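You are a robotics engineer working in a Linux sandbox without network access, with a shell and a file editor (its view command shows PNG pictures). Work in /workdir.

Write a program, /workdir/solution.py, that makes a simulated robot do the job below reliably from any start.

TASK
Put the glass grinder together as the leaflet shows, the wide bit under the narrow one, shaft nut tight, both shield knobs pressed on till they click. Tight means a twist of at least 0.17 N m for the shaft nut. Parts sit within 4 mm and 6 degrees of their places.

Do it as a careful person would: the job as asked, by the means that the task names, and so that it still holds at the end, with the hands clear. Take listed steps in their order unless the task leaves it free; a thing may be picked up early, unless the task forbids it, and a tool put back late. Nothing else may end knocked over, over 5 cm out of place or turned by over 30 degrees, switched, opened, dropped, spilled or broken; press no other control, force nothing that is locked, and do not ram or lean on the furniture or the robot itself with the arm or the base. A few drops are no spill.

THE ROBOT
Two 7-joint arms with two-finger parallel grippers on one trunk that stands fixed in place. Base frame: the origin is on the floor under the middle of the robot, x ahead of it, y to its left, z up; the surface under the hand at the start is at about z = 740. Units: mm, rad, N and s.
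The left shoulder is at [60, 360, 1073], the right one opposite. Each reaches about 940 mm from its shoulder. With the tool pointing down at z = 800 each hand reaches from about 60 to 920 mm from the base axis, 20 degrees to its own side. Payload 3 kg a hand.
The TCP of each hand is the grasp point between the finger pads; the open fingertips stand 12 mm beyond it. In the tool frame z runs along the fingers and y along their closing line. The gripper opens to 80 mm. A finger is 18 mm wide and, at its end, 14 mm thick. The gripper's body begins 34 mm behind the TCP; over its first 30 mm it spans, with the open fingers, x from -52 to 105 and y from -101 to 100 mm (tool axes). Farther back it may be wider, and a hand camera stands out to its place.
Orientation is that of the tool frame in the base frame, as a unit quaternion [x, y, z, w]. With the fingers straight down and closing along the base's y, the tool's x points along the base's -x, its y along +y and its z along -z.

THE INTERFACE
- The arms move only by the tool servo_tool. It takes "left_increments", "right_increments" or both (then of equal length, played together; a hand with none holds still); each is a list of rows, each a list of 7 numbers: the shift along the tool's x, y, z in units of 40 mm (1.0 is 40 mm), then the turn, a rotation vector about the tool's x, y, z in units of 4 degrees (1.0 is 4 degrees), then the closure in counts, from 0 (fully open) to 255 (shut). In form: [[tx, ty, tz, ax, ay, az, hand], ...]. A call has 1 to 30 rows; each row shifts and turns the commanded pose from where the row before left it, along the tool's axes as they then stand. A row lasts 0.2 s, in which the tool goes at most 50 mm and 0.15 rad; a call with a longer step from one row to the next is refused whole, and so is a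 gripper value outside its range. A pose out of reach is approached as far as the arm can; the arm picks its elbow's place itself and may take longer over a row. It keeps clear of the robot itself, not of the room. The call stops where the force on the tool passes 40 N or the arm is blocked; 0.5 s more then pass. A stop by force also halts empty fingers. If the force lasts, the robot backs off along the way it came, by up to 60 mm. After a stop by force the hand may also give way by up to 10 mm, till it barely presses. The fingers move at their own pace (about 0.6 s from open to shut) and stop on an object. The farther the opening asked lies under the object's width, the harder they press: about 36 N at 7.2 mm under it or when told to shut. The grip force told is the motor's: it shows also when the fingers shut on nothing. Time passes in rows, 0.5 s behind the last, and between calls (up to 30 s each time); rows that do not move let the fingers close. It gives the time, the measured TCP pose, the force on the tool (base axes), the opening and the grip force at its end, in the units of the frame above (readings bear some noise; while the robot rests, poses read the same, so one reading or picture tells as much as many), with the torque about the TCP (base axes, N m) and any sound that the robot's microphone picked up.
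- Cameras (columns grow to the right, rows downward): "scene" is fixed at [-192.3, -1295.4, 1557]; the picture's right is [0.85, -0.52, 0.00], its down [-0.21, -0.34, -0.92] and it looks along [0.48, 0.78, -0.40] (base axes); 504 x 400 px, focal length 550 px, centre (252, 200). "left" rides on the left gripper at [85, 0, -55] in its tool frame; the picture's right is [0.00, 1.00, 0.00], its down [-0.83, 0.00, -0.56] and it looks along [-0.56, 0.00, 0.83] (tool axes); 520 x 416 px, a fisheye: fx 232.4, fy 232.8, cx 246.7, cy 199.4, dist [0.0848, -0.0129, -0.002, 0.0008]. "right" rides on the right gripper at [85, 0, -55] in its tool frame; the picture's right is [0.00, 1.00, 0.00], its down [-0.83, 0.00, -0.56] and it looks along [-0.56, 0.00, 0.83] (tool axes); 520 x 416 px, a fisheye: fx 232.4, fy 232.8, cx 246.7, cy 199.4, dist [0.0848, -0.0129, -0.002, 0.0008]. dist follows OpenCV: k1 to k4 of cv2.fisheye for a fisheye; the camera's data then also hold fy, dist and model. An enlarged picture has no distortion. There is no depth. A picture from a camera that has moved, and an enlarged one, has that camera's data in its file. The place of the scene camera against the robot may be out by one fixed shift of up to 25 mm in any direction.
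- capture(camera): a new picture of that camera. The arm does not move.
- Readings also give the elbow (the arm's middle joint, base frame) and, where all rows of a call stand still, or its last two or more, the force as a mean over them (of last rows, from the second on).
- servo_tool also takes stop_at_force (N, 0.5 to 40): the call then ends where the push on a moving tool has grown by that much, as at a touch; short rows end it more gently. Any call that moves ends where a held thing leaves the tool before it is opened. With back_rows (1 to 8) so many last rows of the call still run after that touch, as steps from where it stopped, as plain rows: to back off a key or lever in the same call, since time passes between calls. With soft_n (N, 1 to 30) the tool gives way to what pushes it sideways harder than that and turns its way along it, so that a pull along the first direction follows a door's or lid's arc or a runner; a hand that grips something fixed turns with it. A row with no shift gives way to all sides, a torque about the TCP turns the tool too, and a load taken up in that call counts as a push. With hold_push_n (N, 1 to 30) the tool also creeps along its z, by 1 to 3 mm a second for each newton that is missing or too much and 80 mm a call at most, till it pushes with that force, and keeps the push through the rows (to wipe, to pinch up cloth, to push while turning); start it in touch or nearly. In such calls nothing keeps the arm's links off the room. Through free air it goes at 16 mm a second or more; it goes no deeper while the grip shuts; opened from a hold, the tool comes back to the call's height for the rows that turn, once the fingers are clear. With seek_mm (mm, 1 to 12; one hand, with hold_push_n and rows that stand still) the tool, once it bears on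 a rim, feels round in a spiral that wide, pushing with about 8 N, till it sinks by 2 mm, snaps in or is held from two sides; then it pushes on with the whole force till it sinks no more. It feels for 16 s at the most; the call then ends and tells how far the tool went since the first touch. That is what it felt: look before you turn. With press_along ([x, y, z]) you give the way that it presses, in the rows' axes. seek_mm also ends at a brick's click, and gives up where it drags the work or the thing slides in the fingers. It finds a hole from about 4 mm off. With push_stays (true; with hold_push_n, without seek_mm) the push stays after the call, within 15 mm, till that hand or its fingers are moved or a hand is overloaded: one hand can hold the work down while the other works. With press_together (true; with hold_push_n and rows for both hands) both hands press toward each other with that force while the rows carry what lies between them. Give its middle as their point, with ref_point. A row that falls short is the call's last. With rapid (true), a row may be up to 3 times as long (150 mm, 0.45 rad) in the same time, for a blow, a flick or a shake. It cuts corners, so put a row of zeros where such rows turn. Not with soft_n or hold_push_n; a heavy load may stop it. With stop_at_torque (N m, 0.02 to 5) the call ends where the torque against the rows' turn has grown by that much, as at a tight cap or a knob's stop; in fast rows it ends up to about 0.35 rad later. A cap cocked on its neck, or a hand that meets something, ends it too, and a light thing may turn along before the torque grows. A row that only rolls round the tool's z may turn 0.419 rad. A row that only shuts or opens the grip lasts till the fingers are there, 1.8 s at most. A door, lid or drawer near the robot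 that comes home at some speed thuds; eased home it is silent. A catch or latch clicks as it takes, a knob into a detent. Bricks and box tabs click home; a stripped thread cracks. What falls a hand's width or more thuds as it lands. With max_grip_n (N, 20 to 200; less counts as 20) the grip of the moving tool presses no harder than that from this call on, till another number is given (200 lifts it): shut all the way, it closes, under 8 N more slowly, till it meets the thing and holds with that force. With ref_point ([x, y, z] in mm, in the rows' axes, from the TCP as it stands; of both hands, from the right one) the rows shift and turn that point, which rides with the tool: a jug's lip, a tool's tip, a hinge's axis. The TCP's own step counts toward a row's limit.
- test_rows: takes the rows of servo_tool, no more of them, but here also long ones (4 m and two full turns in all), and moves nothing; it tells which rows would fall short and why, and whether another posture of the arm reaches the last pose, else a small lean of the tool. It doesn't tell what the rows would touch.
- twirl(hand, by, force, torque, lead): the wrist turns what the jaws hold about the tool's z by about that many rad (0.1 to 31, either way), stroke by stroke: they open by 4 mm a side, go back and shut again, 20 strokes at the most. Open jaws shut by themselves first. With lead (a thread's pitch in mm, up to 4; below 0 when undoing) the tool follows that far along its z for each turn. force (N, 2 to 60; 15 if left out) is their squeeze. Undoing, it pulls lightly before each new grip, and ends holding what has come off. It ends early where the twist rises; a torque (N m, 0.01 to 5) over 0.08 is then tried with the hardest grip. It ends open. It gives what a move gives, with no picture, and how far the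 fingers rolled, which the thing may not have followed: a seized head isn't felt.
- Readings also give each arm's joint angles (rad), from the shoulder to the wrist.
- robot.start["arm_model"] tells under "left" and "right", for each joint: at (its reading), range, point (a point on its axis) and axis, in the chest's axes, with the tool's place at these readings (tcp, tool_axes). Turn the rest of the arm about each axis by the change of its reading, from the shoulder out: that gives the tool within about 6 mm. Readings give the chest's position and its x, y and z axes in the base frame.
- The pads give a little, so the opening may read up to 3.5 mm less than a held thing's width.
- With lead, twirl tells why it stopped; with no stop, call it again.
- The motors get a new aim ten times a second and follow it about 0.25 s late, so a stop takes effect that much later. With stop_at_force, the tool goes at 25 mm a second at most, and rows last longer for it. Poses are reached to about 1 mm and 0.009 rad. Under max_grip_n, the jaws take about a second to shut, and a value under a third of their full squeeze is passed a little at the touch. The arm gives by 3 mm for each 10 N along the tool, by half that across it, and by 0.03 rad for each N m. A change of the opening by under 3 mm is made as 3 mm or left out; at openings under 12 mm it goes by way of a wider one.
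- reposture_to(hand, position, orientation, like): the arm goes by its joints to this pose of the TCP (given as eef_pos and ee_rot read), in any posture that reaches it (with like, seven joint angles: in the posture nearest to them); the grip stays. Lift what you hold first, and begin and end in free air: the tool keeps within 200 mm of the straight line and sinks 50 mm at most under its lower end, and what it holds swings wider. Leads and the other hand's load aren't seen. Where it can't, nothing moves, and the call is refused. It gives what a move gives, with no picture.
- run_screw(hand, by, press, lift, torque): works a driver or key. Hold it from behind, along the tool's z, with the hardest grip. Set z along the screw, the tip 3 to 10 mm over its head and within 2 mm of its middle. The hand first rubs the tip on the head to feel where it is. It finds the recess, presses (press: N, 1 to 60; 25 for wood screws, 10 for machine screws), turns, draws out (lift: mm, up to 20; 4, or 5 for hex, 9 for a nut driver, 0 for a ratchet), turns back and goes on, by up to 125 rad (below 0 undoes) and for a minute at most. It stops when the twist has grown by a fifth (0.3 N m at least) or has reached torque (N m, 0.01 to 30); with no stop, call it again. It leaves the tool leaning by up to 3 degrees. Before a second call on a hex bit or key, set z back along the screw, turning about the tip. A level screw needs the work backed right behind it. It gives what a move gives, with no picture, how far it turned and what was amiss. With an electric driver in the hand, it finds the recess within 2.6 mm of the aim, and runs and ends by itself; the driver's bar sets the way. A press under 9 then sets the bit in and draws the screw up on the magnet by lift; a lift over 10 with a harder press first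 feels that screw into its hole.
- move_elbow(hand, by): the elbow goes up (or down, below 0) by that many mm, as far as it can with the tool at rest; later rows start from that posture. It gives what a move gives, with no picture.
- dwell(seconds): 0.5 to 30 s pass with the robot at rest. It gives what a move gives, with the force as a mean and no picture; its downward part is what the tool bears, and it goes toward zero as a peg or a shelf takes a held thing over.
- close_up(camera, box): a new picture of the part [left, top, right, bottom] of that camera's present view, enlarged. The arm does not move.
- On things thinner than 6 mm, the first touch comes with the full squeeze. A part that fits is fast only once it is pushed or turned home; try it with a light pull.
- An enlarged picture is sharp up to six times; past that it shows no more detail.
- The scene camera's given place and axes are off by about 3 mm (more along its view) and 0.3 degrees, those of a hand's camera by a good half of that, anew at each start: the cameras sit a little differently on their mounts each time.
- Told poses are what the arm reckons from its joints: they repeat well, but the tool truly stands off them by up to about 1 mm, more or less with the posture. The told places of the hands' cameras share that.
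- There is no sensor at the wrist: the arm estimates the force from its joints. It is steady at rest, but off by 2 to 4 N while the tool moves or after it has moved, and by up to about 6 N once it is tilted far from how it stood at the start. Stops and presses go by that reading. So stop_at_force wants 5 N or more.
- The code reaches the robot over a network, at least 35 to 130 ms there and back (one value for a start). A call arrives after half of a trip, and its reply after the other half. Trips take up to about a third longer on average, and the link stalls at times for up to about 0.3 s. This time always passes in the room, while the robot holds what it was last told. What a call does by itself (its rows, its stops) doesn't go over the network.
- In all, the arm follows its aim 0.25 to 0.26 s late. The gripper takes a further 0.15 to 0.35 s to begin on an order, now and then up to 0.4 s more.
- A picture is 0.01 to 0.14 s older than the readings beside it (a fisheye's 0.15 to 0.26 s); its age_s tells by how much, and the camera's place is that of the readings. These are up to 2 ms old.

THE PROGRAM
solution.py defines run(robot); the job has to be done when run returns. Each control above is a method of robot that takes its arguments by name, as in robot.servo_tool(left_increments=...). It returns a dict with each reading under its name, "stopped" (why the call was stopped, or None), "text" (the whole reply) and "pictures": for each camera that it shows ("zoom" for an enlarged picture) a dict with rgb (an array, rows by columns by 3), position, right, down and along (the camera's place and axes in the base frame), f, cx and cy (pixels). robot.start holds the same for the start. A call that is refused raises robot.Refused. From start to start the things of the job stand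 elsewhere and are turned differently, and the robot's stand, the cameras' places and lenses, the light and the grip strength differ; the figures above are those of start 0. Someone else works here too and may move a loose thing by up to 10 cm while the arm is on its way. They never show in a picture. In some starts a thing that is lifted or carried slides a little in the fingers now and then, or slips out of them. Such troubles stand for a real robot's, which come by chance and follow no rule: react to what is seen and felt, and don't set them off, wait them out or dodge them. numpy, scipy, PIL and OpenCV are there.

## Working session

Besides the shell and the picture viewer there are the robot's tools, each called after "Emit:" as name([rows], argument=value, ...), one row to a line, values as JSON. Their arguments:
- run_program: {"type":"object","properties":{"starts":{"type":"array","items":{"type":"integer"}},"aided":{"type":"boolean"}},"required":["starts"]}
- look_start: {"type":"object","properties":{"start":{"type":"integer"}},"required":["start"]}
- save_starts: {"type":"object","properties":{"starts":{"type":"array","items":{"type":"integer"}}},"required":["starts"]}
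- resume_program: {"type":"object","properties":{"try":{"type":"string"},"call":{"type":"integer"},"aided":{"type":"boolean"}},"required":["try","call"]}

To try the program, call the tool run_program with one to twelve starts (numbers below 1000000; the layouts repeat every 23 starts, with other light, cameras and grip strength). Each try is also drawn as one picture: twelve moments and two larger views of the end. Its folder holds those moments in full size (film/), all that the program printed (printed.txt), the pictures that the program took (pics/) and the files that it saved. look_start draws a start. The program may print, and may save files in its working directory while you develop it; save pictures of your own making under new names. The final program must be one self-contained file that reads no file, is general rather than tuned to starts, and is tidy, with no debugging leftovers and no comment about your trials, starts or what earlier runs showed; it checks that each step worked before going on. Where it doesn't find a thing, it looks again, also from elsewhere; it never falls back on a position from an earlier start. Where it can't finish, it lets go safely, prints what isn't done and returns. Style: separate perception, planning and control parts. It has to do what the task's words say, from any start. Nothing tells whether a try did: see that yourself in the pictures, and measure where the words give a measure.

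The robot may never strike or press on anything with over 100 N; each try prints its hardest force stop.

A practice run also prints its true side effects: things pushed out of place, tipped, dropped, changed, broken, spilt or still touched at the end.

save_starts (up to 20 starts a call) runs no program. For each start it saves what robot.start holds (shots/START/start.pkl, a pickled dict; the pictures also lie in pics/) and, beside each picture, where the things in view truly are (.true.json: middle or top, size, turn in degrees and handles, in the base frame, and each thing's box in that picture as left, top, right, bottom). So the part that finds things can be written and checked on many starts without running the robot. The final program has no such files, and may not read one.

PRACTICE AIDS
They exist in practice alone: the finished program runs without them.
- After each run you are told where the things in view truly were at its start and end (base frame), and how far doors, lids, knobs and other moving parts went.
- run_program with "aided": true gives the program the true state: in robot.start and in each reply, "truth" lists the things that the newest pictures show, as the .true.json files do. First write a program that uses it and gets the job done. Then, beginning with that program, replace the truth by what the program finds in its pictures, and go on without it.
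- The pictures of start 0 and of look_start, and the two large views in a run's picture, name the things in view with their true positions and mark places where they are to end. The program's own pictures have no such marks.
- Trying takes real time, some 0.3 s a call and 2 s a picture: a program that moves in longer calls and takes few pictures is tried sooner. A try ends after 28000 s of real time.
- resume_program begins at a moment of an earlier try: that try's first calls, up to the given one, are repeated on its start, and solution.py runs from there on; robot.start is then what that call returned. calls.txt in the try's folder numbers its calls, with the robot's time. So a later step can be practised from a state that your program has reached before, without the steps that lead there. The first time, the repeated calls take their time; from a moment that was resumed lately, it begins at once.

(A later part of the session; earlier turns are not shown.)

Emit:
run_program(starts=[132,133,134,135,136,137,138,139])

```text
start 132: the program ran to its end; ended at 2221 s after 1379 calls; force stops 0; side effects: none; picture: runs/060_start132/film.png
truly, at the start (base frame, mm): grinder housing middle [679.0, 235.0, 815.0], turned 159.0 degrees; water tray middle [555.0, 496.0, 755.0], turned 173.0 degrees; work grid middle [762.0, 470.0, 748.0], turned -6.0 degrees; work grid middle [901.0, 636.0, 748.0], turned -176.0 degrees; shaft seal middle [625.0, -316.0, 744.0], turned 41.0 degrees; wide grinding bit middle [486.0, -201.0, 752.0], turned -168.0 degrees; narrow grinding bit middle [624.0, -229.0, 750.0], turned -26.0 degrees; wick sponge middle [737.0, 27.0, 761.0], turned -9.0 degrees; filler block middle [531.0, 11.0, 766.0], turned 37.0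 degrees; straight fence middle [492.0, 138.0, 752.0], turned 72.0 degrees; wide splash guard middle [842.0, -195.0, 794.0], turned -14.0 degrees; narrow splash guard middle [863.0, -108.0, 794.0], turned -14.0 degrees; shield post middle [675.0, -130.0, 818.0], turned -90.0 degrees; narrow splash guard middle [852.0, -152.0, 794.0], turned -14.0 degrees; shield post middle [675.0, -185.0, 818.0], turned -90.0 degrees; eye shield middle [606.0, 648.0, 750.0], turned -174.0 degrees
truly, at the end (base frame, mm): grinder housing middle [679.0, 235.0, 815.0], turned 159.0 degrees; water tray middle [681.0, 239.0, 825.0], turned 159.0 degrees; work grid middle [723.0, 222.0, 842.0], turned -21.0 degrees; work grid middle [639.0, 256.0, 842.0], turned 159.0 degrees; shaft seal middle [681.0, 239.0, 830.0], turned -164.0 degrees; wide grinding bit middle [681.0, 239.0, 846.0], turned -122.0 degrees; narrow grinding bit middle [681.0, 239.0, 868.0], turned -74.0 degrees; wick sponge middle [673.0, 218.0, 835.0], turned 159.0 degrees; filler block middle [689.0, 260.0, 826.0], turned 159.0 degrees; straight fence middle [700.0, 288.0, 843.0], turned 158.0 degrees; wide splash guard middle [647.0, 153.0, 852.0], turned -21.0 degrees; narrow splash guard middle [563.0, 231.0, 852.0], turned -111.0 degrees; shield post middle [781.0, 201.0, 874.0], turned -36.0 degrees; narrow splash guard middle [762.0, 154.0, 853.0], turned 69.0 degrees; shield post middle [581.0, 278.0, 874.0], turned 95.0 degrees; eye shield middle [681.0, 238.0, 935.0], turned 159.0 degrees
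wide bit: the wide bit is not where it was
narrow guard: the narrow guard is not in the fingers
narrow guard: the narrow guard is not in the fingers
shield knob: the shield knob is not in the fingers
shield knob: the shield knob is not where it was
The grinder is put together.

start 133: the program ran to its end; ended at 2003 s after 1204 calls; force stops 0; side effects: none; picture: runs/060_start133/film.png
truly, at the start (base frame, mm): grinder housing middle [664.0, 184.0, 815.0], turned -88.0 degrees; water tray middle [565.0, 447.0, 755.0], turned -11.0 degrees; work grid middle [768.0, 468.0, 748.0], turned 20.0 degrees; work grid middle [850.0, 673.0, 748.0], turned 176.0 degrees; shaft seal middle [571.0, 31.0, 751.0], turned -173.0 degrees; wide grinding bit middle [527.0, -163.0, 766.0], turned -94.0 degrees; narrow grinding bit middle [614.0, -238.0, 750.0], turned 68.0 degrees; wick sponge middle [516.0, 122.0, 761.0], turned -24.0 degrees; filler block middle [492.0, 18.0, 752.0], turned 34.0 degrees; straight fence middle [747.0, 13.0, 754.0], turned -159.0 degrees; wide splash guard middle [873.0, -192.0, 794.0], turned 15.0 degrees; narrow splash guard middle [850.0, -105.0, 794.0], turned 15.0 degrees; shield post middle [675.0, -130.0, 818.0], turned -90.0 degrees; narrow splash guard middle [862.0, -149.0, 794.0], turned 15.0 degrees; shield post middle [675.0, -185.0, 818.0], turned -90.0 degrees; eye shield middle [477.0, 629.0, 750.0], turned 11.0 degrees
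truly, at the end (base frame, mm): grinder housing middle [663.0, 184.0, 815.0], turned -88.0 degrees; water tray middle [659.0, 185.0, 825.0], turned -88.0 degrees; work grid middle [657.0, 230.0, 842.0], turned 92.0 degrees; work grid middle [659.0, 140.0, 842.0], turned -88.0 degrees; shaft seal middle [659.0, 184.0, 830.0], turned 98.0 degrees; wide grinding bit middle [658.0, 184.0, 846.0], turned -111.0 degrees; narrow grinding bit middle [658.0, 184.0, 868.0], turned -5.0 degrees; wick sponge middle [681.0, 185.0, 835.0], turned 92.0 degrees; filler block middle [637.0, 184.0, 826.0], turned 92.0 degrees; straight fence middle [607.0, 183.0, 843.0], turned -88.0 degrees; wide splash guard middle [751.0, 188.0, 852.0], turned 92.0 degrees; narrow splash guard middle [704.0, 293.0, 852.0], turned 2.0 degrees; shield post middle [655.0, 291.0, 874.0], turned -57.0 degrees; narrow splash guard middle [712.0, 79.0, 852.0], turned 2.0 degrees; shield post middle [663.0, 77.0, 874.0], turned -85.0 degrees; eye shield middle [658.0, 184.0, 935.0], turned -88.0 degrees
wick sponge: the wick sponge has slipped
narrow guard: the narrow guard has slid in the fingers
narrow guard: the narrow guard has slid in the fingers
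The grinder is put together.

start 134: the program ran to its end; ended at 1818 s after 1154 calls; force stops 1, the hardest at 40 N; side effects: none; picture: runs/060_start134/film.png
truly, at the start (base frame, mm): grinder housing middle [542.0, 91.0, 815.0], turned 9.0 degrees; water tray middle [554.0, 352.0, 755.0], turned 45.0 degrees; work grid middle [747.0, 395.0, 748.0], turned -10.0 degrees; work grid middle [885.0, 382.0, 748.0], turned -2.0 degrees; shaft seal middle [433.0, -285.0, 744.0], turned 171.0 degrees; wide grinding bit middle [723.0, -42.0, 752.0], turned -96.0 degrees; narrow grinding bit middle [689.0, -345.0, 750.0], turned -147.0 degrees; wick sponge middle [468.0, -165.0, 761.0], turned 90.0 degrees; filler block middle [810.0, -356.0, 752.0], turned -62.0 degrees; straight fence middle [593.0, -370.0, 746.0], turned -108.0 degrees; wide splash guard middle [895.0, -293.0, 794.0], turned 10.0 degrees; narrow splash guard middle [880.0, -204.0, 794.0], turned 10.0 degrees; shield post middle [675.0, -230.0, 818.0], turned -90.0 degrees; narrow splash guard middle [888.0, -248.0, 794.0], turned 10.0 degrees; shield post middle [675.0, -285.0, 818.0], turned -90.0 degrees; eye shield middle [737.0, 569.0, 750.0], turned -14.0 degrees
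truly, at the end (base frame, mm): grinder housing middle [542.0, 91.0, 815.0], turned 9.0 degrees; water tray middle [543.0, 86.0, 825.0], turned 8.0 degrees; work grid middle [498.0, 80.0, 842.0], turned -172.0 degrees; work grid middle [588.0, 92.0, 842.0], turned 9.0 degrees; shaft seal middle [543.0, 86.0, 830.0], turned -149.0 degrees; wide grinding bit middle [543.0, 86.0, 846.0], turned 165.0 degrees; narrow grinding bit middle [543.0, 86.0, 868.0], turned -108.0 degrees; wick sponge middle [540.0, 108.0, 835.0], turned 8.0 degrees; filler block middle [546.0, 64.0, 826.0], turned 7.0 degrees; straight fence middle [550.0, 35.0, 843.0], turned -172.0 degrees; wide splash guard middle [529.0, 177.0, 852.0], turned 9.0 degrees; narrow splash guard middle [434.0, 120.0, 852.0], turned -81.0 degrees; shield post middle [649.0, 102.0, 874.0], turned -109.0 degrees; narrow splash guard middle [637.0, 150.0, 852.0], turned 99.0 degrees; shield post middle [437.0, 70.0, 874.0], turned 42.0 degrees; eye shield middle [542.0, 85.0, 935.0], turned 8.0 degrees
water tray: the water tray is not in the fingers
narrow bit: the narrow bit is not where it was
The grinder is put together.

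start 135: the program ran to its end; ended at 2000 s after 1223 calls; force stops 0; side effects: none; picture: runs/060_start135/film.png
truly, at the start (base frame, mm): grinder housing middle [548.0, 49.0, 815.0], turned 172.0 degrees; water tray middle [515.0, 326.0, 755.0], turned 174.0 degrees; work grid middle [758.0, 298.0, 748.0], turned -20.0 degrees; work grid middle [901.0, 513.0, 748.0], turned 143.0 degrees; shaft seal middle [747.0, -99.0, 744.0], turned 104.0 degrees; wide grinding bit middle [649.0, -350.0, 752.0], turned -48.0 degrees; narrow grinding bit middle [563.0, -329.0, 748.0], turned 2.0 degrees; wick sponge middle [774.0, 75.0, 761.0], turned 37.0 degrees; filler block middle [583.0, -381.0, 752.0], turned 83.0 degrees; straight fence middle [498.0, -200.0, 752.0], turned 70.0 degrees; wide splash guard middle [805.0, -286.0, 794.0], turned 0.0 degrees; narrow splash guard middle [804.0, -196.0, 794.0], turned 0.0 degrees; shield post middle [675.0, -230.0, 818.0], turned -90.0 degrees; narrow splash guard middle [805.0, -241.0, 794.0], turned 0.0 degrees; shield post middle [675.0, -285.0, 818.0], turned -90.0 degrees; eye shield middle [666.0, 614.0, 750.0], turned 0.0 degrees
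truly, at the end (base frame, mm): grinder housing middle [548.0, 49.0, 815.0], turned 172.0 degrees; water tray middle [550.0, 54.0, 825.0], turned 172.0 degrees; work grid middle [505.0, 60.0, 842.0], turned 172.0 degrees; work grid middle [595.0, 48.0, 842.0], turned -8.0 degrees; shaft seal middle [549.0, 54.0, 830.0], turned 135.0 degrees; wide grinding bit middle [549.0, 54.0, 846.0], turned 42.0 degrees; narrow grinding bit middle [549.0, 54.0, 868.0], turned -1.0 degrees; wick sponge middle [546.0, 31.0, 835.0], turned -7.0 degrees; filler block middle [553.0, 77.0, 826.0], turned 173.0 degrees; straight fence middle [556.0, 105.0, 843.0], turned 172.0 degrees; wide splash guard middle [537.0, -37.0, 852.0], turned -8.0 degrees; narrow splash guard middle [436.0, 19.0, 852.0], turned 82.0 degrees; shield post middle [442.0, 68.0, 874.0], turned -49.0 degrees; narrow splash guard middle [648.0, -9.0, 852.0], turned 82.0 degrees; shield post middle [655.0, 40.0, 874.0], turned -113.0 degrees; eye shield middle [548.0, 55.0, 935.0], turned -7.0 degrees
wide bit: the wide bit is not in the fingers
wide bit: the wide bit is not in the fingers
eye shield: the eye shield is not in the fingers
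eye shield: the housing is not where it was
The grinder is put together.

start 136: the program ran to its end; ended at 2022 s after 1247 calls; force stops 0; side effects: none; picture: runs/060_start136/film.png
truly, at the start (base frame, mm): grinder housing middle [662.0, 183.0, 815.0], turned -20.0 degrees; water tray middle [428.0, 454.0, 755.0], turned -120.0 degrees; work grid middle [697.0, 466.0, 748.0], turned 1.0 degrees; work grid middle [892.0, 601.0, 748.0], turned -171.0 degrees; shaft seal middle [728.0, -74.0, 744.0], turned 173.0 degrees; wide grinding bit middle [483.0, -111.0, 752.0], turned 33.0 degrees; narrow grinding bit middle [485.0, 70.0, 750.0], turned -98.0 degrees; wick sponge middle [874.0, -240.0, 761.0], turned -128.0 degrees; filler block middle [508.0, -42.0, 752.0], turned -85.0 degrees; straight fence middle [604.0, -86.0, 766.0], turned 80.0 degrees; wide splash guard middle [846.0, -159.0, 794.0], turned -27.0 degrees; narrow splash guard middle [887.0, -79.0, 794.0], turned -27.0 degrees; shield post middle [675.0, -130.0, 818.0], turned -90.0 degrees; narrow splash guard middle [866.0, -119.0, 794.0], turned -27.0 degrees; shield post middle [675.0, -185.0, 818.0], turned -90.0 degrees; eye shield middle [649.0, 660.0, 750.0], turned 15.0 degrees
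truly, at the end (base frame, mm): grinder housing middle [661.0, 183.0, 815.0], turned -20.0 degrees; water tray middle [660.0, 178.0, 825.0], turned 160.0 degrees; work grid middle [618.0, 193.0, 842.0], turned 160.0 degrees; work grid middle [703.0, 161.0, 842.0], turned -20.0 degrees; shaft seal middle [660.0, 178.0, 830.0], turned -134.0 degrees; wide grinding bit middle [660.0, 178.0, 846.0], turned -171.0 degrees; narrow grinding bit middle [660.0, 178.0, 868.0], turned -74.0 degrees; wick sponge middle [668.0, 199.0, 835.0], turned -20.0 degrees; filler block middle [653.0, 156.0, 826.0], turned -20.0 degrees; straight fence middle [643.0, 128.0, 843.0], turned 159.0 degrees; wide splash guard middle [691.0, 265.0, 852.0], turned -20.0 degrees; narrow splash guard middle [774.0, 190.0, 852.0], turned 70.0 degrees; shield post middle [559.0, 215.0, 874.0], turned -33.0 degrees; narrow splash guard middle [576.0, 263.0, 852.0], turned 70.0 degrees; shield post middle [761.0, 142.0, 874.0], turned -16.0 degrees; eye shield middle [661.0, 179.0, 935.0], turned -20.0 degrees
shaft seal: the shaft seal is not where it was
wick sponge: the wick sponge has slipped
wick sponge: the wick sponge is not in the fingers
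wick sponge: the wick sponge has slipped
wick sponge: the wick sponge is not in the fingers
fence: the fence is not in the fingers
The grinder is put together.

start 137: the program ran to its end; ended at 1744 s after 1066 calls; force stops 0; side effects: none; picture: runs/060_start137/film.png
truly, at the start (base frame, mm): grinder housing middle [562.0, 110.0, 815.0], turned 179.0 degrees; water tray middle [543.0, 373.0, 755.0], turned 124.0 degrees; work grid middle [735.0, 394.0, 748.0], turned -15.0 degrees; work grid middle [907.0, 565.0, 748.0], turned 17.0 degrees; shaft seal middle [579.0, -182.0, 758.0], turned -31.0 degrees; wide grinding bit middle [793.0, 84.0, 752.0], turned -130.0 degrees; narrow grinding bit middle [560.0, -56.0, 750.0], turned 88.0 degrees; wick sponge middle [774.0, -61.0, 761.0], turned -25.0 degrees; filler block middle [830.0, 172.0, 752.0], turned 136.0 degrees; straight fence middle [750.0, -306.0, 752.0], turned -142.0 degrees; wide splash guard middle [887.0, -194.0, 794.0], turned -21.0 degrees; narrow splash guard middle [919.0, -109.0, 794.0], turned -21.0 degrees; shield post middle [725.0, -180.0, 818.0], turned -90.0 degrees; narrow splash guard middle [903.0, -152.0, 794.0], turned -21.0 degrees; shield post middle [725.0, -235.0, 818.0], turned -90.0 degrees; eye shield middle [647.0, 624.0, 750.0], turned -31.0 degrees
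truly, at the end (base frame, mm): grinder housing middle [561.0, 110.0, 815.0], turned 179.0 degrees; water tray middle [562.0, 115.0, 825.0], turned -1.0 degrees; work grid middle [608.0, 115.0, 842.0], turned 0.0 degrees; work grid middle [517.0, 116.0, 842.0], turned 180.0 degrees; shaft seal middle [561.0, 115.0, 830.0], turned 81.0 degrees; wide grinding bit middle [561.0, 115.0, 846.0], turned -70.0 degrees; narrow grinding bit middle [562.0, 115.0, 868.0], turned 83.0 degrees; wick sponge middle [561.0, 93.0, 835.0], turned -1.0 degrees; filler block middle [562.0, 137.0, 826.0], turned 0.0 degrees; straight fence middle [563.0, 168.0, 843.0], turned 180.0 degrees; wide splash guard middle [560.0, 23.0, 852.0], turned -1.0 degrees; narrow splash guard middle [457.0, 67.0, 853.0], turned -91.0 degrees; shield post middle [668.0, 113.0, 874.0], turned -30.0 degrees; narrow splash guard middle [663.0, 64.0, 852.0], turned 89.0 degrees; shield post middle [455.0, 116.0, 874.0], turned -51.0 degrees; eye shield middle [561.0, 115.0, 935.0], turned 0.0 degrees
filler block: the filler block is not where it was
The grinder is put together.

start 138: the program ran to its end; ended at 2045 s after 1237 calls; force stops 0; side effects: none; picture: runs/060_start138/film.png
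truly, at the start (base frame, mm): grinder housing middle [665.0, 190.0, 815.0], turned -1.0 degrees; water tray middle [564.0, 450.0, 755.0], turned 41.0 degrees; work grid middle [765.0, 392.0, 748.0], turned 8.0 degrees; work grid middle [780.0, 605.0, 748.0], turned -29.0 degrees; shaft seal middle [400.0, 170.0, 744.0], turned -33.0 degrees; wide grinding bit middle [585.0, -269.0, 752.0], turned 155.0 degrees; narrow grinding bit middle [544.0, -246.0, 750.0], turned 91.0 degrees; wick sponge middle [805.0, -13.0, 761.0], turned -162.0 degrees; filler block middle [744.0, -119.0, 752.0], turned 79.0 degrees; straight fence middle [700.0, 13.0, 759.0], turned -161.0 degrees; wide splash guard middle [856.0, -191.0, 794.0], turned 3.0 degrees; narrow splash guard middle [850.0, -101.0, 794.0], turned 3.0 degrees; shield post middle [673.0, -129.0, 818.0], turned -91.0 degrees; narrow splash guard middle [853.0, -146.0, 794.0], turned 3.0 degrees; shield post middle [672.0, -184.0, 818.0], turned -91.0 degrees; eye shield middle [563.0, 656.0, 750.0], turned -177.0 degrees
truly, at the end (base frame, mm): grinder housing middle [665.0, 190.0, 815.0], turned -1.0 degrees; water tray middle [665.0, 185.0, 825.0], turned -1.0 degrees; work grid middle [620.0, 186.0, 842.0], turned 179.0 degrees; work grid middle [710.0, 184.0, 842.0], turned -1.0 degrees; shaft seal middle [665.0, 185.0, 830.0], turned -69.0 degrees; wide grinding bit middle [664.0, 185.0, 846.0], turned -95.0 degrees; narrow grinding bit middle [664.0, 185.0, 868.0], turned 91.0 degrees; wick sponge middle [665.0, 207.0, 835.0], turned -1.0 degrees; filler block middle [665.0, 162.0, 826.0], turned -1.0 degrees; straight fence middle [664.0, 134.0, 843.0], turned 179.0 degrees; wide splash guard middle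 [667.0, 273.0, 852.0], turned -1.0 degrees; narrow splash guard middle [768.0, 234.0, 852.0], turned 89.0 degrees; shield post middle [557.0, 187.0, 874.0], turned -46.0 degrees; narrow splash guard middle [558.0, 237.0, 852.0], turned 89.0 degrees; shield post middle [772.0, 183.0, 874.0], turned -63.0 degrees; eye shield middle [664.0, 185.0, 935.0], turned 179.0 degrees
wick sponge: the wick sponge has slid in the fingers
work grid: the work grid is not where it was
eye shield: the housing is not where it was
eye shield: the eye shield has slid in the fingers
The grinder is put together.

start 139: the program ran to its end; ended at 2019 s after 1241 calls; force stops 0; side effects: none; picture: runs/060_start139/film.png
truly, at the start (base frame, mm): grinder housing middle [740.0, 141.0, 815.0], turned -90.0 degrees; water tray middle [561.0, 412.0, 755.0], turned -3.0 degrees; work grid middle [731.0, 362.0, 748.0], turned 11.0 degrees; work grid middle [896.0, 438.0, 748.0], turned -95.0 degrees; shaft seal middle [619.0, -94.0, 758.0], turned -54.0 degrees; wide grinding bit middle [834.0, -30.0, 752.0], turned 115.0 degrees; narrow grinding bit middle [638.0, -183.0, 764.0], turned 116.0 degrees; wick sponge middle [627.0, -286.0, 761.0], turned -43.0 degrees; filler block middle [558.0, -89.0, 752.0], turned -117.0 degrees; straight fence middle [720.0, -43.0, 768.0], turned 135.0 degrees; wide splash guard middle [887.0, -271.0, 794.0], turned 6.0 degrees; narrow splash guard middle [879.0, -181.0, 794.0], turned 6.0 degrees; shield post middle [730.0, -166.0, 818.0], turned -89.0 degrees; narrow splash guard middle [883.0, -226.0, 794.0], turned 6.0 degrees; shield post middle [730.0, -221.0, 818.0], turned -89.0 degrees; eye shield middle [780.0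, 610.0, 750.0], turned -27.0 degrees
truly, at the end (base frame, mm): grinder housing middle [736.0, 142.0, 815.0], turned -83.0 degrees; water tray middle [732.0, 141.0, 825.0], turned -83.0 degrees; work grid middle [727.0, 186.0, 842.0], turned 97.0 degrees; work grid middle [738.0, 96.0, 842.0], turned -83.0 degrees; shaft seal middle [731.0, 141.0, 830.0], turned 11.0 degrees; wide grinding bit middle [731.0, 141.0, 846.0], turned 118.0 degrees; narrow grinding bit middle [731.0, 141.0, 868.0], turned 173.0 degrees; wick sponge middle [755.0, 144.0, 835.0], turned 97.0 degrees; filler block middle [710.0, 139.0, 826.0], turned -84.0 degrees; straight fence middle [681.0, 135.0, 843.0], turned 96.0 degrees; wide splash guard middle [818.0, 151.0, 852.0], turned -83.0 degrees; narrow splash guard middle [768.0, 251.0, 852.0], turned 7.0 degrees; shield post middle [719.0, 247.0, 874.0], turned -67.0 degrees; narrow splash guard middle [794.0, 40.0, 852.0], turned 7.0 degrees; shield post middle [744.0, 35.0, 874.0], turned 41.0 degrees; eye shield middle [731.0, 142.0, 935.0], turned -84.0 degrees
narrow guard: the narrow guard has slid in the fingers
eye shield: the housing is not where it was
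The grinder is put together.
```

```bash
cd /workdir/dev; for d in ../runs/058_start116 ../runs/059_start129 ../runs/060_start139; do cmp $d/solution.py ../solution.py && echo same; done
cat > fin.py <<'EOF'
import glob, cv2, numpy as np
# per start: the nut after tightening, the first knob, the second knob
tiles = []
for d in sorted(glob.glob('/workdir/runs/05[89]_start*') + glob.glob('/workdir/runs/060_start*')):
    fs = sorted((int(f.split('/')[-1].split('_')[0]), f) for f in glob.glob(d + '/pics/*_zoom.png'))
    calls = [l.split() for l in open(d + '/calls.txt')]
    last_twirl = max(int(c[0]) for c in calls if c[-1] == 'twirl')
    seen = sum(c[-1] == 'close_up' and int(c[0]) < last_twirl for c in calls)
    ts = [cv2.resize((255 * (cv2.imread(f) / 255.) ** .7).astype(np.uint8), (170, 165), interpolation=cv2.INTER_AREA) for _, f in (fs[seen + 1], fs[-8], fs[-1])]
    cv2.putText(ts[0], d.split('start')[-1], (5, 20), 0, 0.7, (0, 255, 255), 2)
    tiles.append(np.hstack(ts))
cv2.imwrite('/tmp/m.png', np.vstack([np.hstack(tiles[i:i + 3]) for i in range(0, len(tiles), 3)]))
EOF
python3 fin.py; grep -c "" ../solution.py; sed -n 1,32p ../solution.py; grep -n "#" ../solution.py | grep -v "# ====" | cut -c1-170; sed -n '/^def leaflet_steps/,/^$/p' ../src/parts.py | grep -n -i "guard" ; cat ../runs/05[89]_*/printed.txt ../runs/060_*/printed.txt | sed 's/.* \(has slid\|has slipped\|is not in the fingers\|is not where\|no hand can\|did not get\).*/\1/' | sort | uniq -c; grep -l "not in the fingers\|has slipped" ../runs/05[89]_*/printed.txt ../runs/060_*/printed.txt | wc -l
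```

```text
same
same
same
3273
import contextlib
import functools
import itertools
import math
import re
from dataclasses import dataclass, field, replace

import cv2
import numpy as np
from scipy.spatial import ConvexHull
from scipy.spatial.transform import Rotation

# ======================================================================
# GEOMETRY: poses are 4 x 4 matrices in mm; angles are in degrees
# ======================================================================

cv2.setNumThreads(1)
X, Y, Z = np.eye(3)
SAME = np.eye(4)
SIDES = (-1, 1)


def shift(x=0.0, y=0.0, z=0.0):
    pose = SAME.copy()
    pose[:3, 3] = x, y, z
    return pose


def turn(axis, degrees):
    pose = SAME.copy()
    pose[:3, :3] = cv2.Rodrigues(np.asarray(axis, float) * math.radians(degrees))[0]
    return pose
14:# GEOMETRY: poses are 4 x 4 matrices in mm; angles are in degrees
124:        # Edge samples: point, tangent, the two face normals, radius, side of a round flank, weight.
322:# THE KIT: each part's frame lies under its middle, upright as assembled
579:# The holders, and what stands in them when the kit is laid out.
582:# The things that can be slid along the table, and by what they may be taken for that.
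665:# PERCEPTION: pictures, and fitting known shapes to them
670:# Ranges of hue (degrees) and saturation after white balance.
894:        # The samples of one picture share their errors, so together they count for a few only.
1028:# PERCEPTION: what stands where on the table
1426:# PLANNING: kinematics
1565:# PLANNING: free space, paths and viewpoints
1757:# PLANNING: grasps, and routes from where a part lies to its seat
2263:# CONTROL: one arm
2463:# CONTROL: getting about, and looking for things
2468:# Places and yaws from which the hands see the whole table between them, in the order of a tour.
2680:# CONTROL: picking up, setting down and handing over
2868:# CONTROL: the job, step by step
18:        Step("wide guard", WIDE_GUARD, shift(0, 90, DECK), 14),
19:        *[Step("narrow guard", NARROW_GUARD, shift(105 * a, 50, DECK) @ ACROSS, 14) for a in SIDES],
      1 Not done: fence, wide guard, narrow guard, narrow guard, shield post, shield post, eye shield, shield knob, shield knob
     23 The grinder is put together.
      1 did not get
     27 has slid
      4 has slipped
     19 is not in the fingers
     17 is not where
     13 no hand can
12
```

View /tmp/m.png

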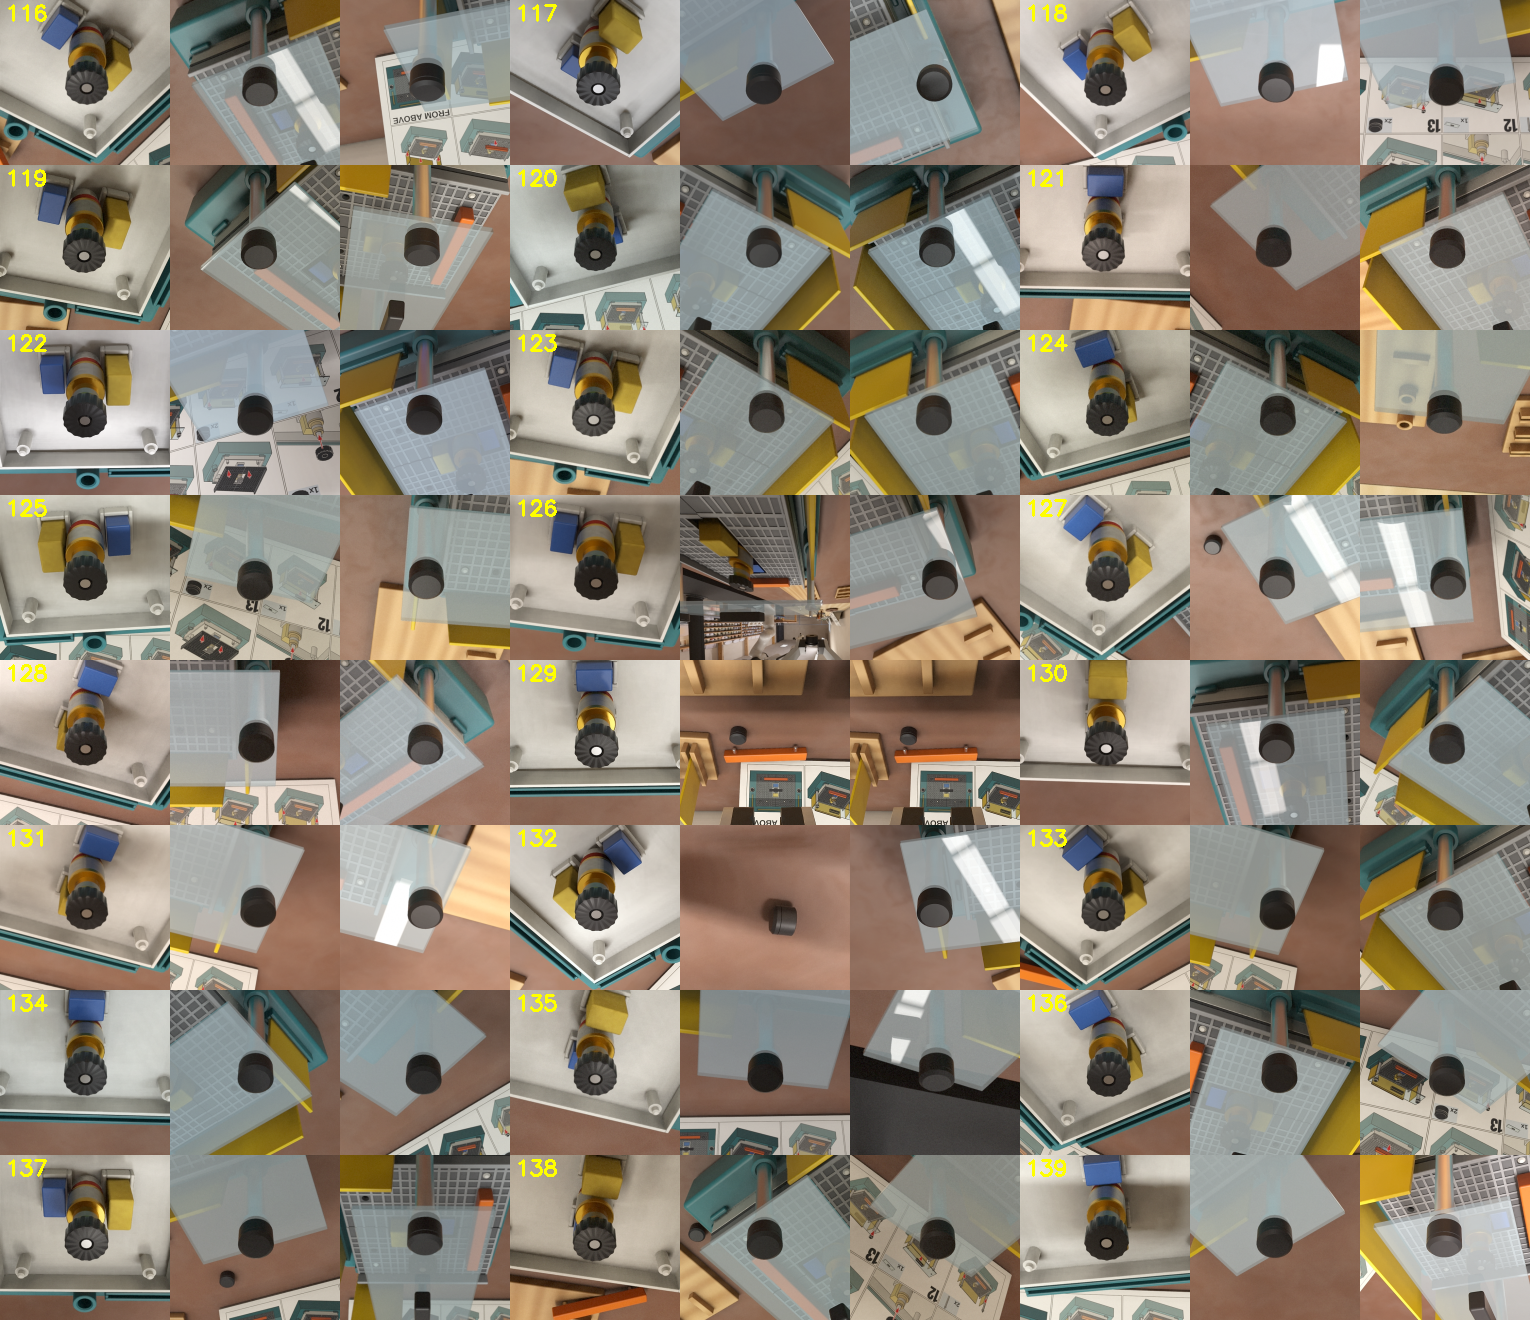

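```bash
cd /workdir/dev; python3 - <<'EOF'
import numpy as np, cv2, glob
# start: housing middle, yaw, wide guard, narrow, narrow (true end places)
D={116:(744,144,-95,831,137,798,246,780,33),117:(644,251,-87,729,255,695,146,683,360),118:(650,253,15,629,333,540,270,740,324),119:(703,195,-94,791,188,740,88,755,299),
120:(693,84,88,610,87,651,193,645,-22),121:(537,176,-172,550,93,441,117,647,147),122:(697,212,-179,700,125,591,164,801,169),123:(657,137,-94,739,131,709,238,694,29),
124:(654,295,-90,742,296,698,403,700,192),125:(676,89,-176,683,4,784,53,572,36),126:(594,211,-10,609,292,707,236,499,274),127:(680,298,-3,684,383,579,348,790,337),128:(655,80,-90,740,80,699,183,700,-24),
130:(677,188,-92,762,185,726,294,718,80),131:(622,182,-89,705,183,666,285,669,79),132:(679,235,159,647,153,563,231,762,154),133:(663,184,-88,751,188,704,293,712,79),134:(542,91,9,529,177,434,120,637,150),
135:(548,49,172,537,-37,436,19,648,-9),136:(661,183,-20,691,265,774,190,576,263),137:(561,110,179,560,23,457,67,663,64),138:(665,190,-1,667,273,768,234,558,237),139:(736,142,-83,818,151,768,251,794,40)}
for s,(x,y,a,*g) in D.items():
    c,n=np.cos(np.radians(a)),np.sin(np.radians(a));p=(np.reshape(g,(3,2))-(x,y))@np.array([[c,-n],[n,c]])+(0,5)
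    print(s,*['%.1f'%np.hypot(*(q-t)) for q,t in zip(p,[(0,90),(np.sign(p[1,0])*105,50),(np.sign(p[2,0])*105,50)])],end=' | ')
ims=[cv2.resize(cv2.imread(sorted(glob.glob(f'/workdir/runs/{r}/film/*.png'))[-1]),None,fx=1.5,fy=1.5,interpolation=cv2.INTER_CUBIC) for r in ('059_start126','060_start132')]
cv2.imwrite('/tmp/m.png',np.hstack(ims))
EOF
```

```text
116 2.4 1.3 2.5 | 117 0.5 2.6 1.8 | 118 2.3 3.1 0.4 | 119 3.4 1.0 2.4 | 120 1.9 2.6 2.7 | 121 1.7 1.7 1.0 | 122 2.5 2.2 1.8 | 123 2.8 0.6 0.6 | 124 3.2 3.2 2.2 | 125 1.1 1.6 2.5 | 126 2.7 2.1 0.7 | 127 0.5 1.6 2.8 | 128 0.0 2.2 1.0 | 130 0.1 2.7 1.5 | 131 2.0 2.9 1.2 | 132 3.1 1.9 1.7 | 133 3.2 2.5 1.7 | 134 2.1 2.9 2.5 | 135 2.0 1.8 2.6 | 136 2.3 1.2 2.5 | 137 2.1 1.8 2.3 | 138 2.1 2.9 2.8 | 139 2.7 0.7 3.3 | 
```

View /tmp/m.png

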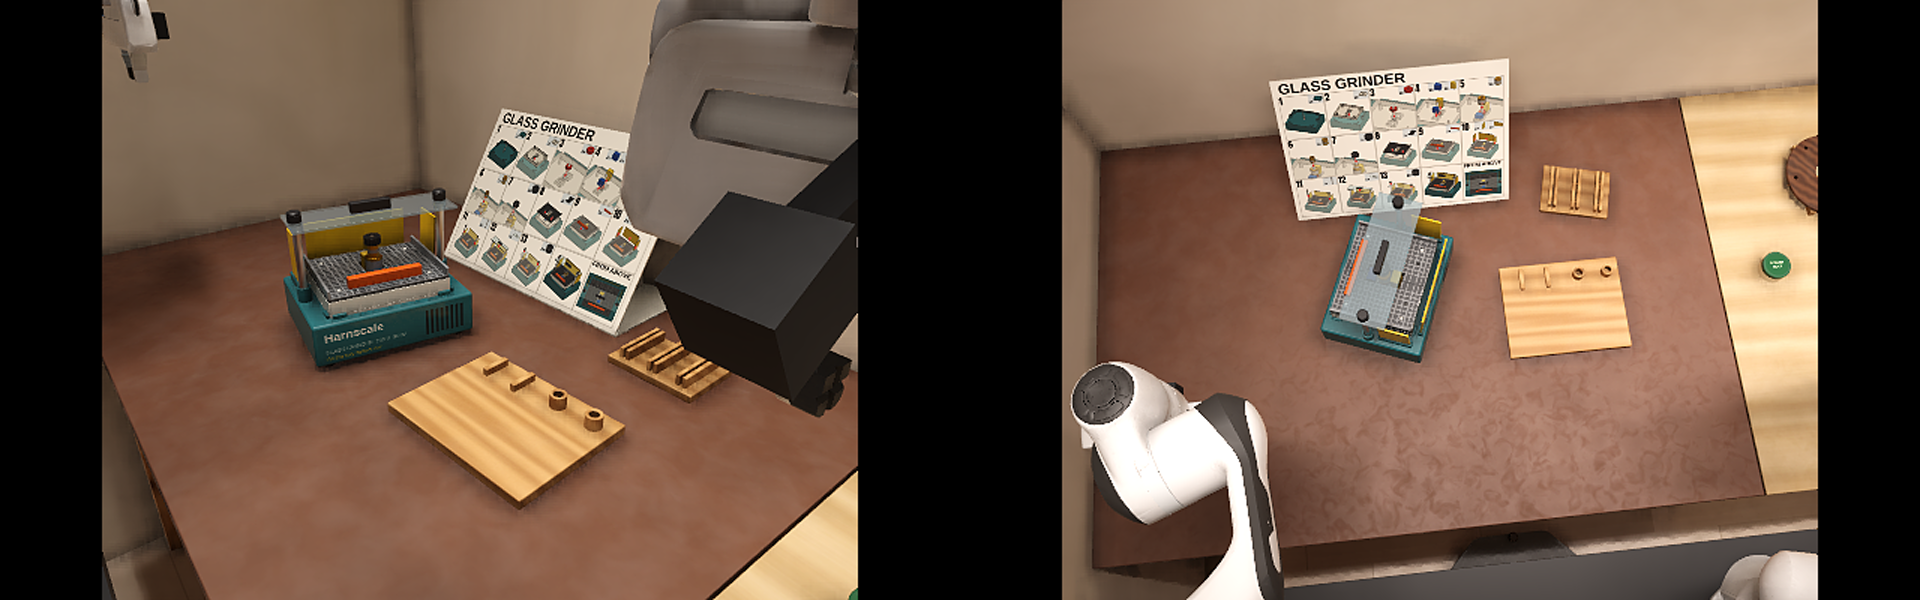

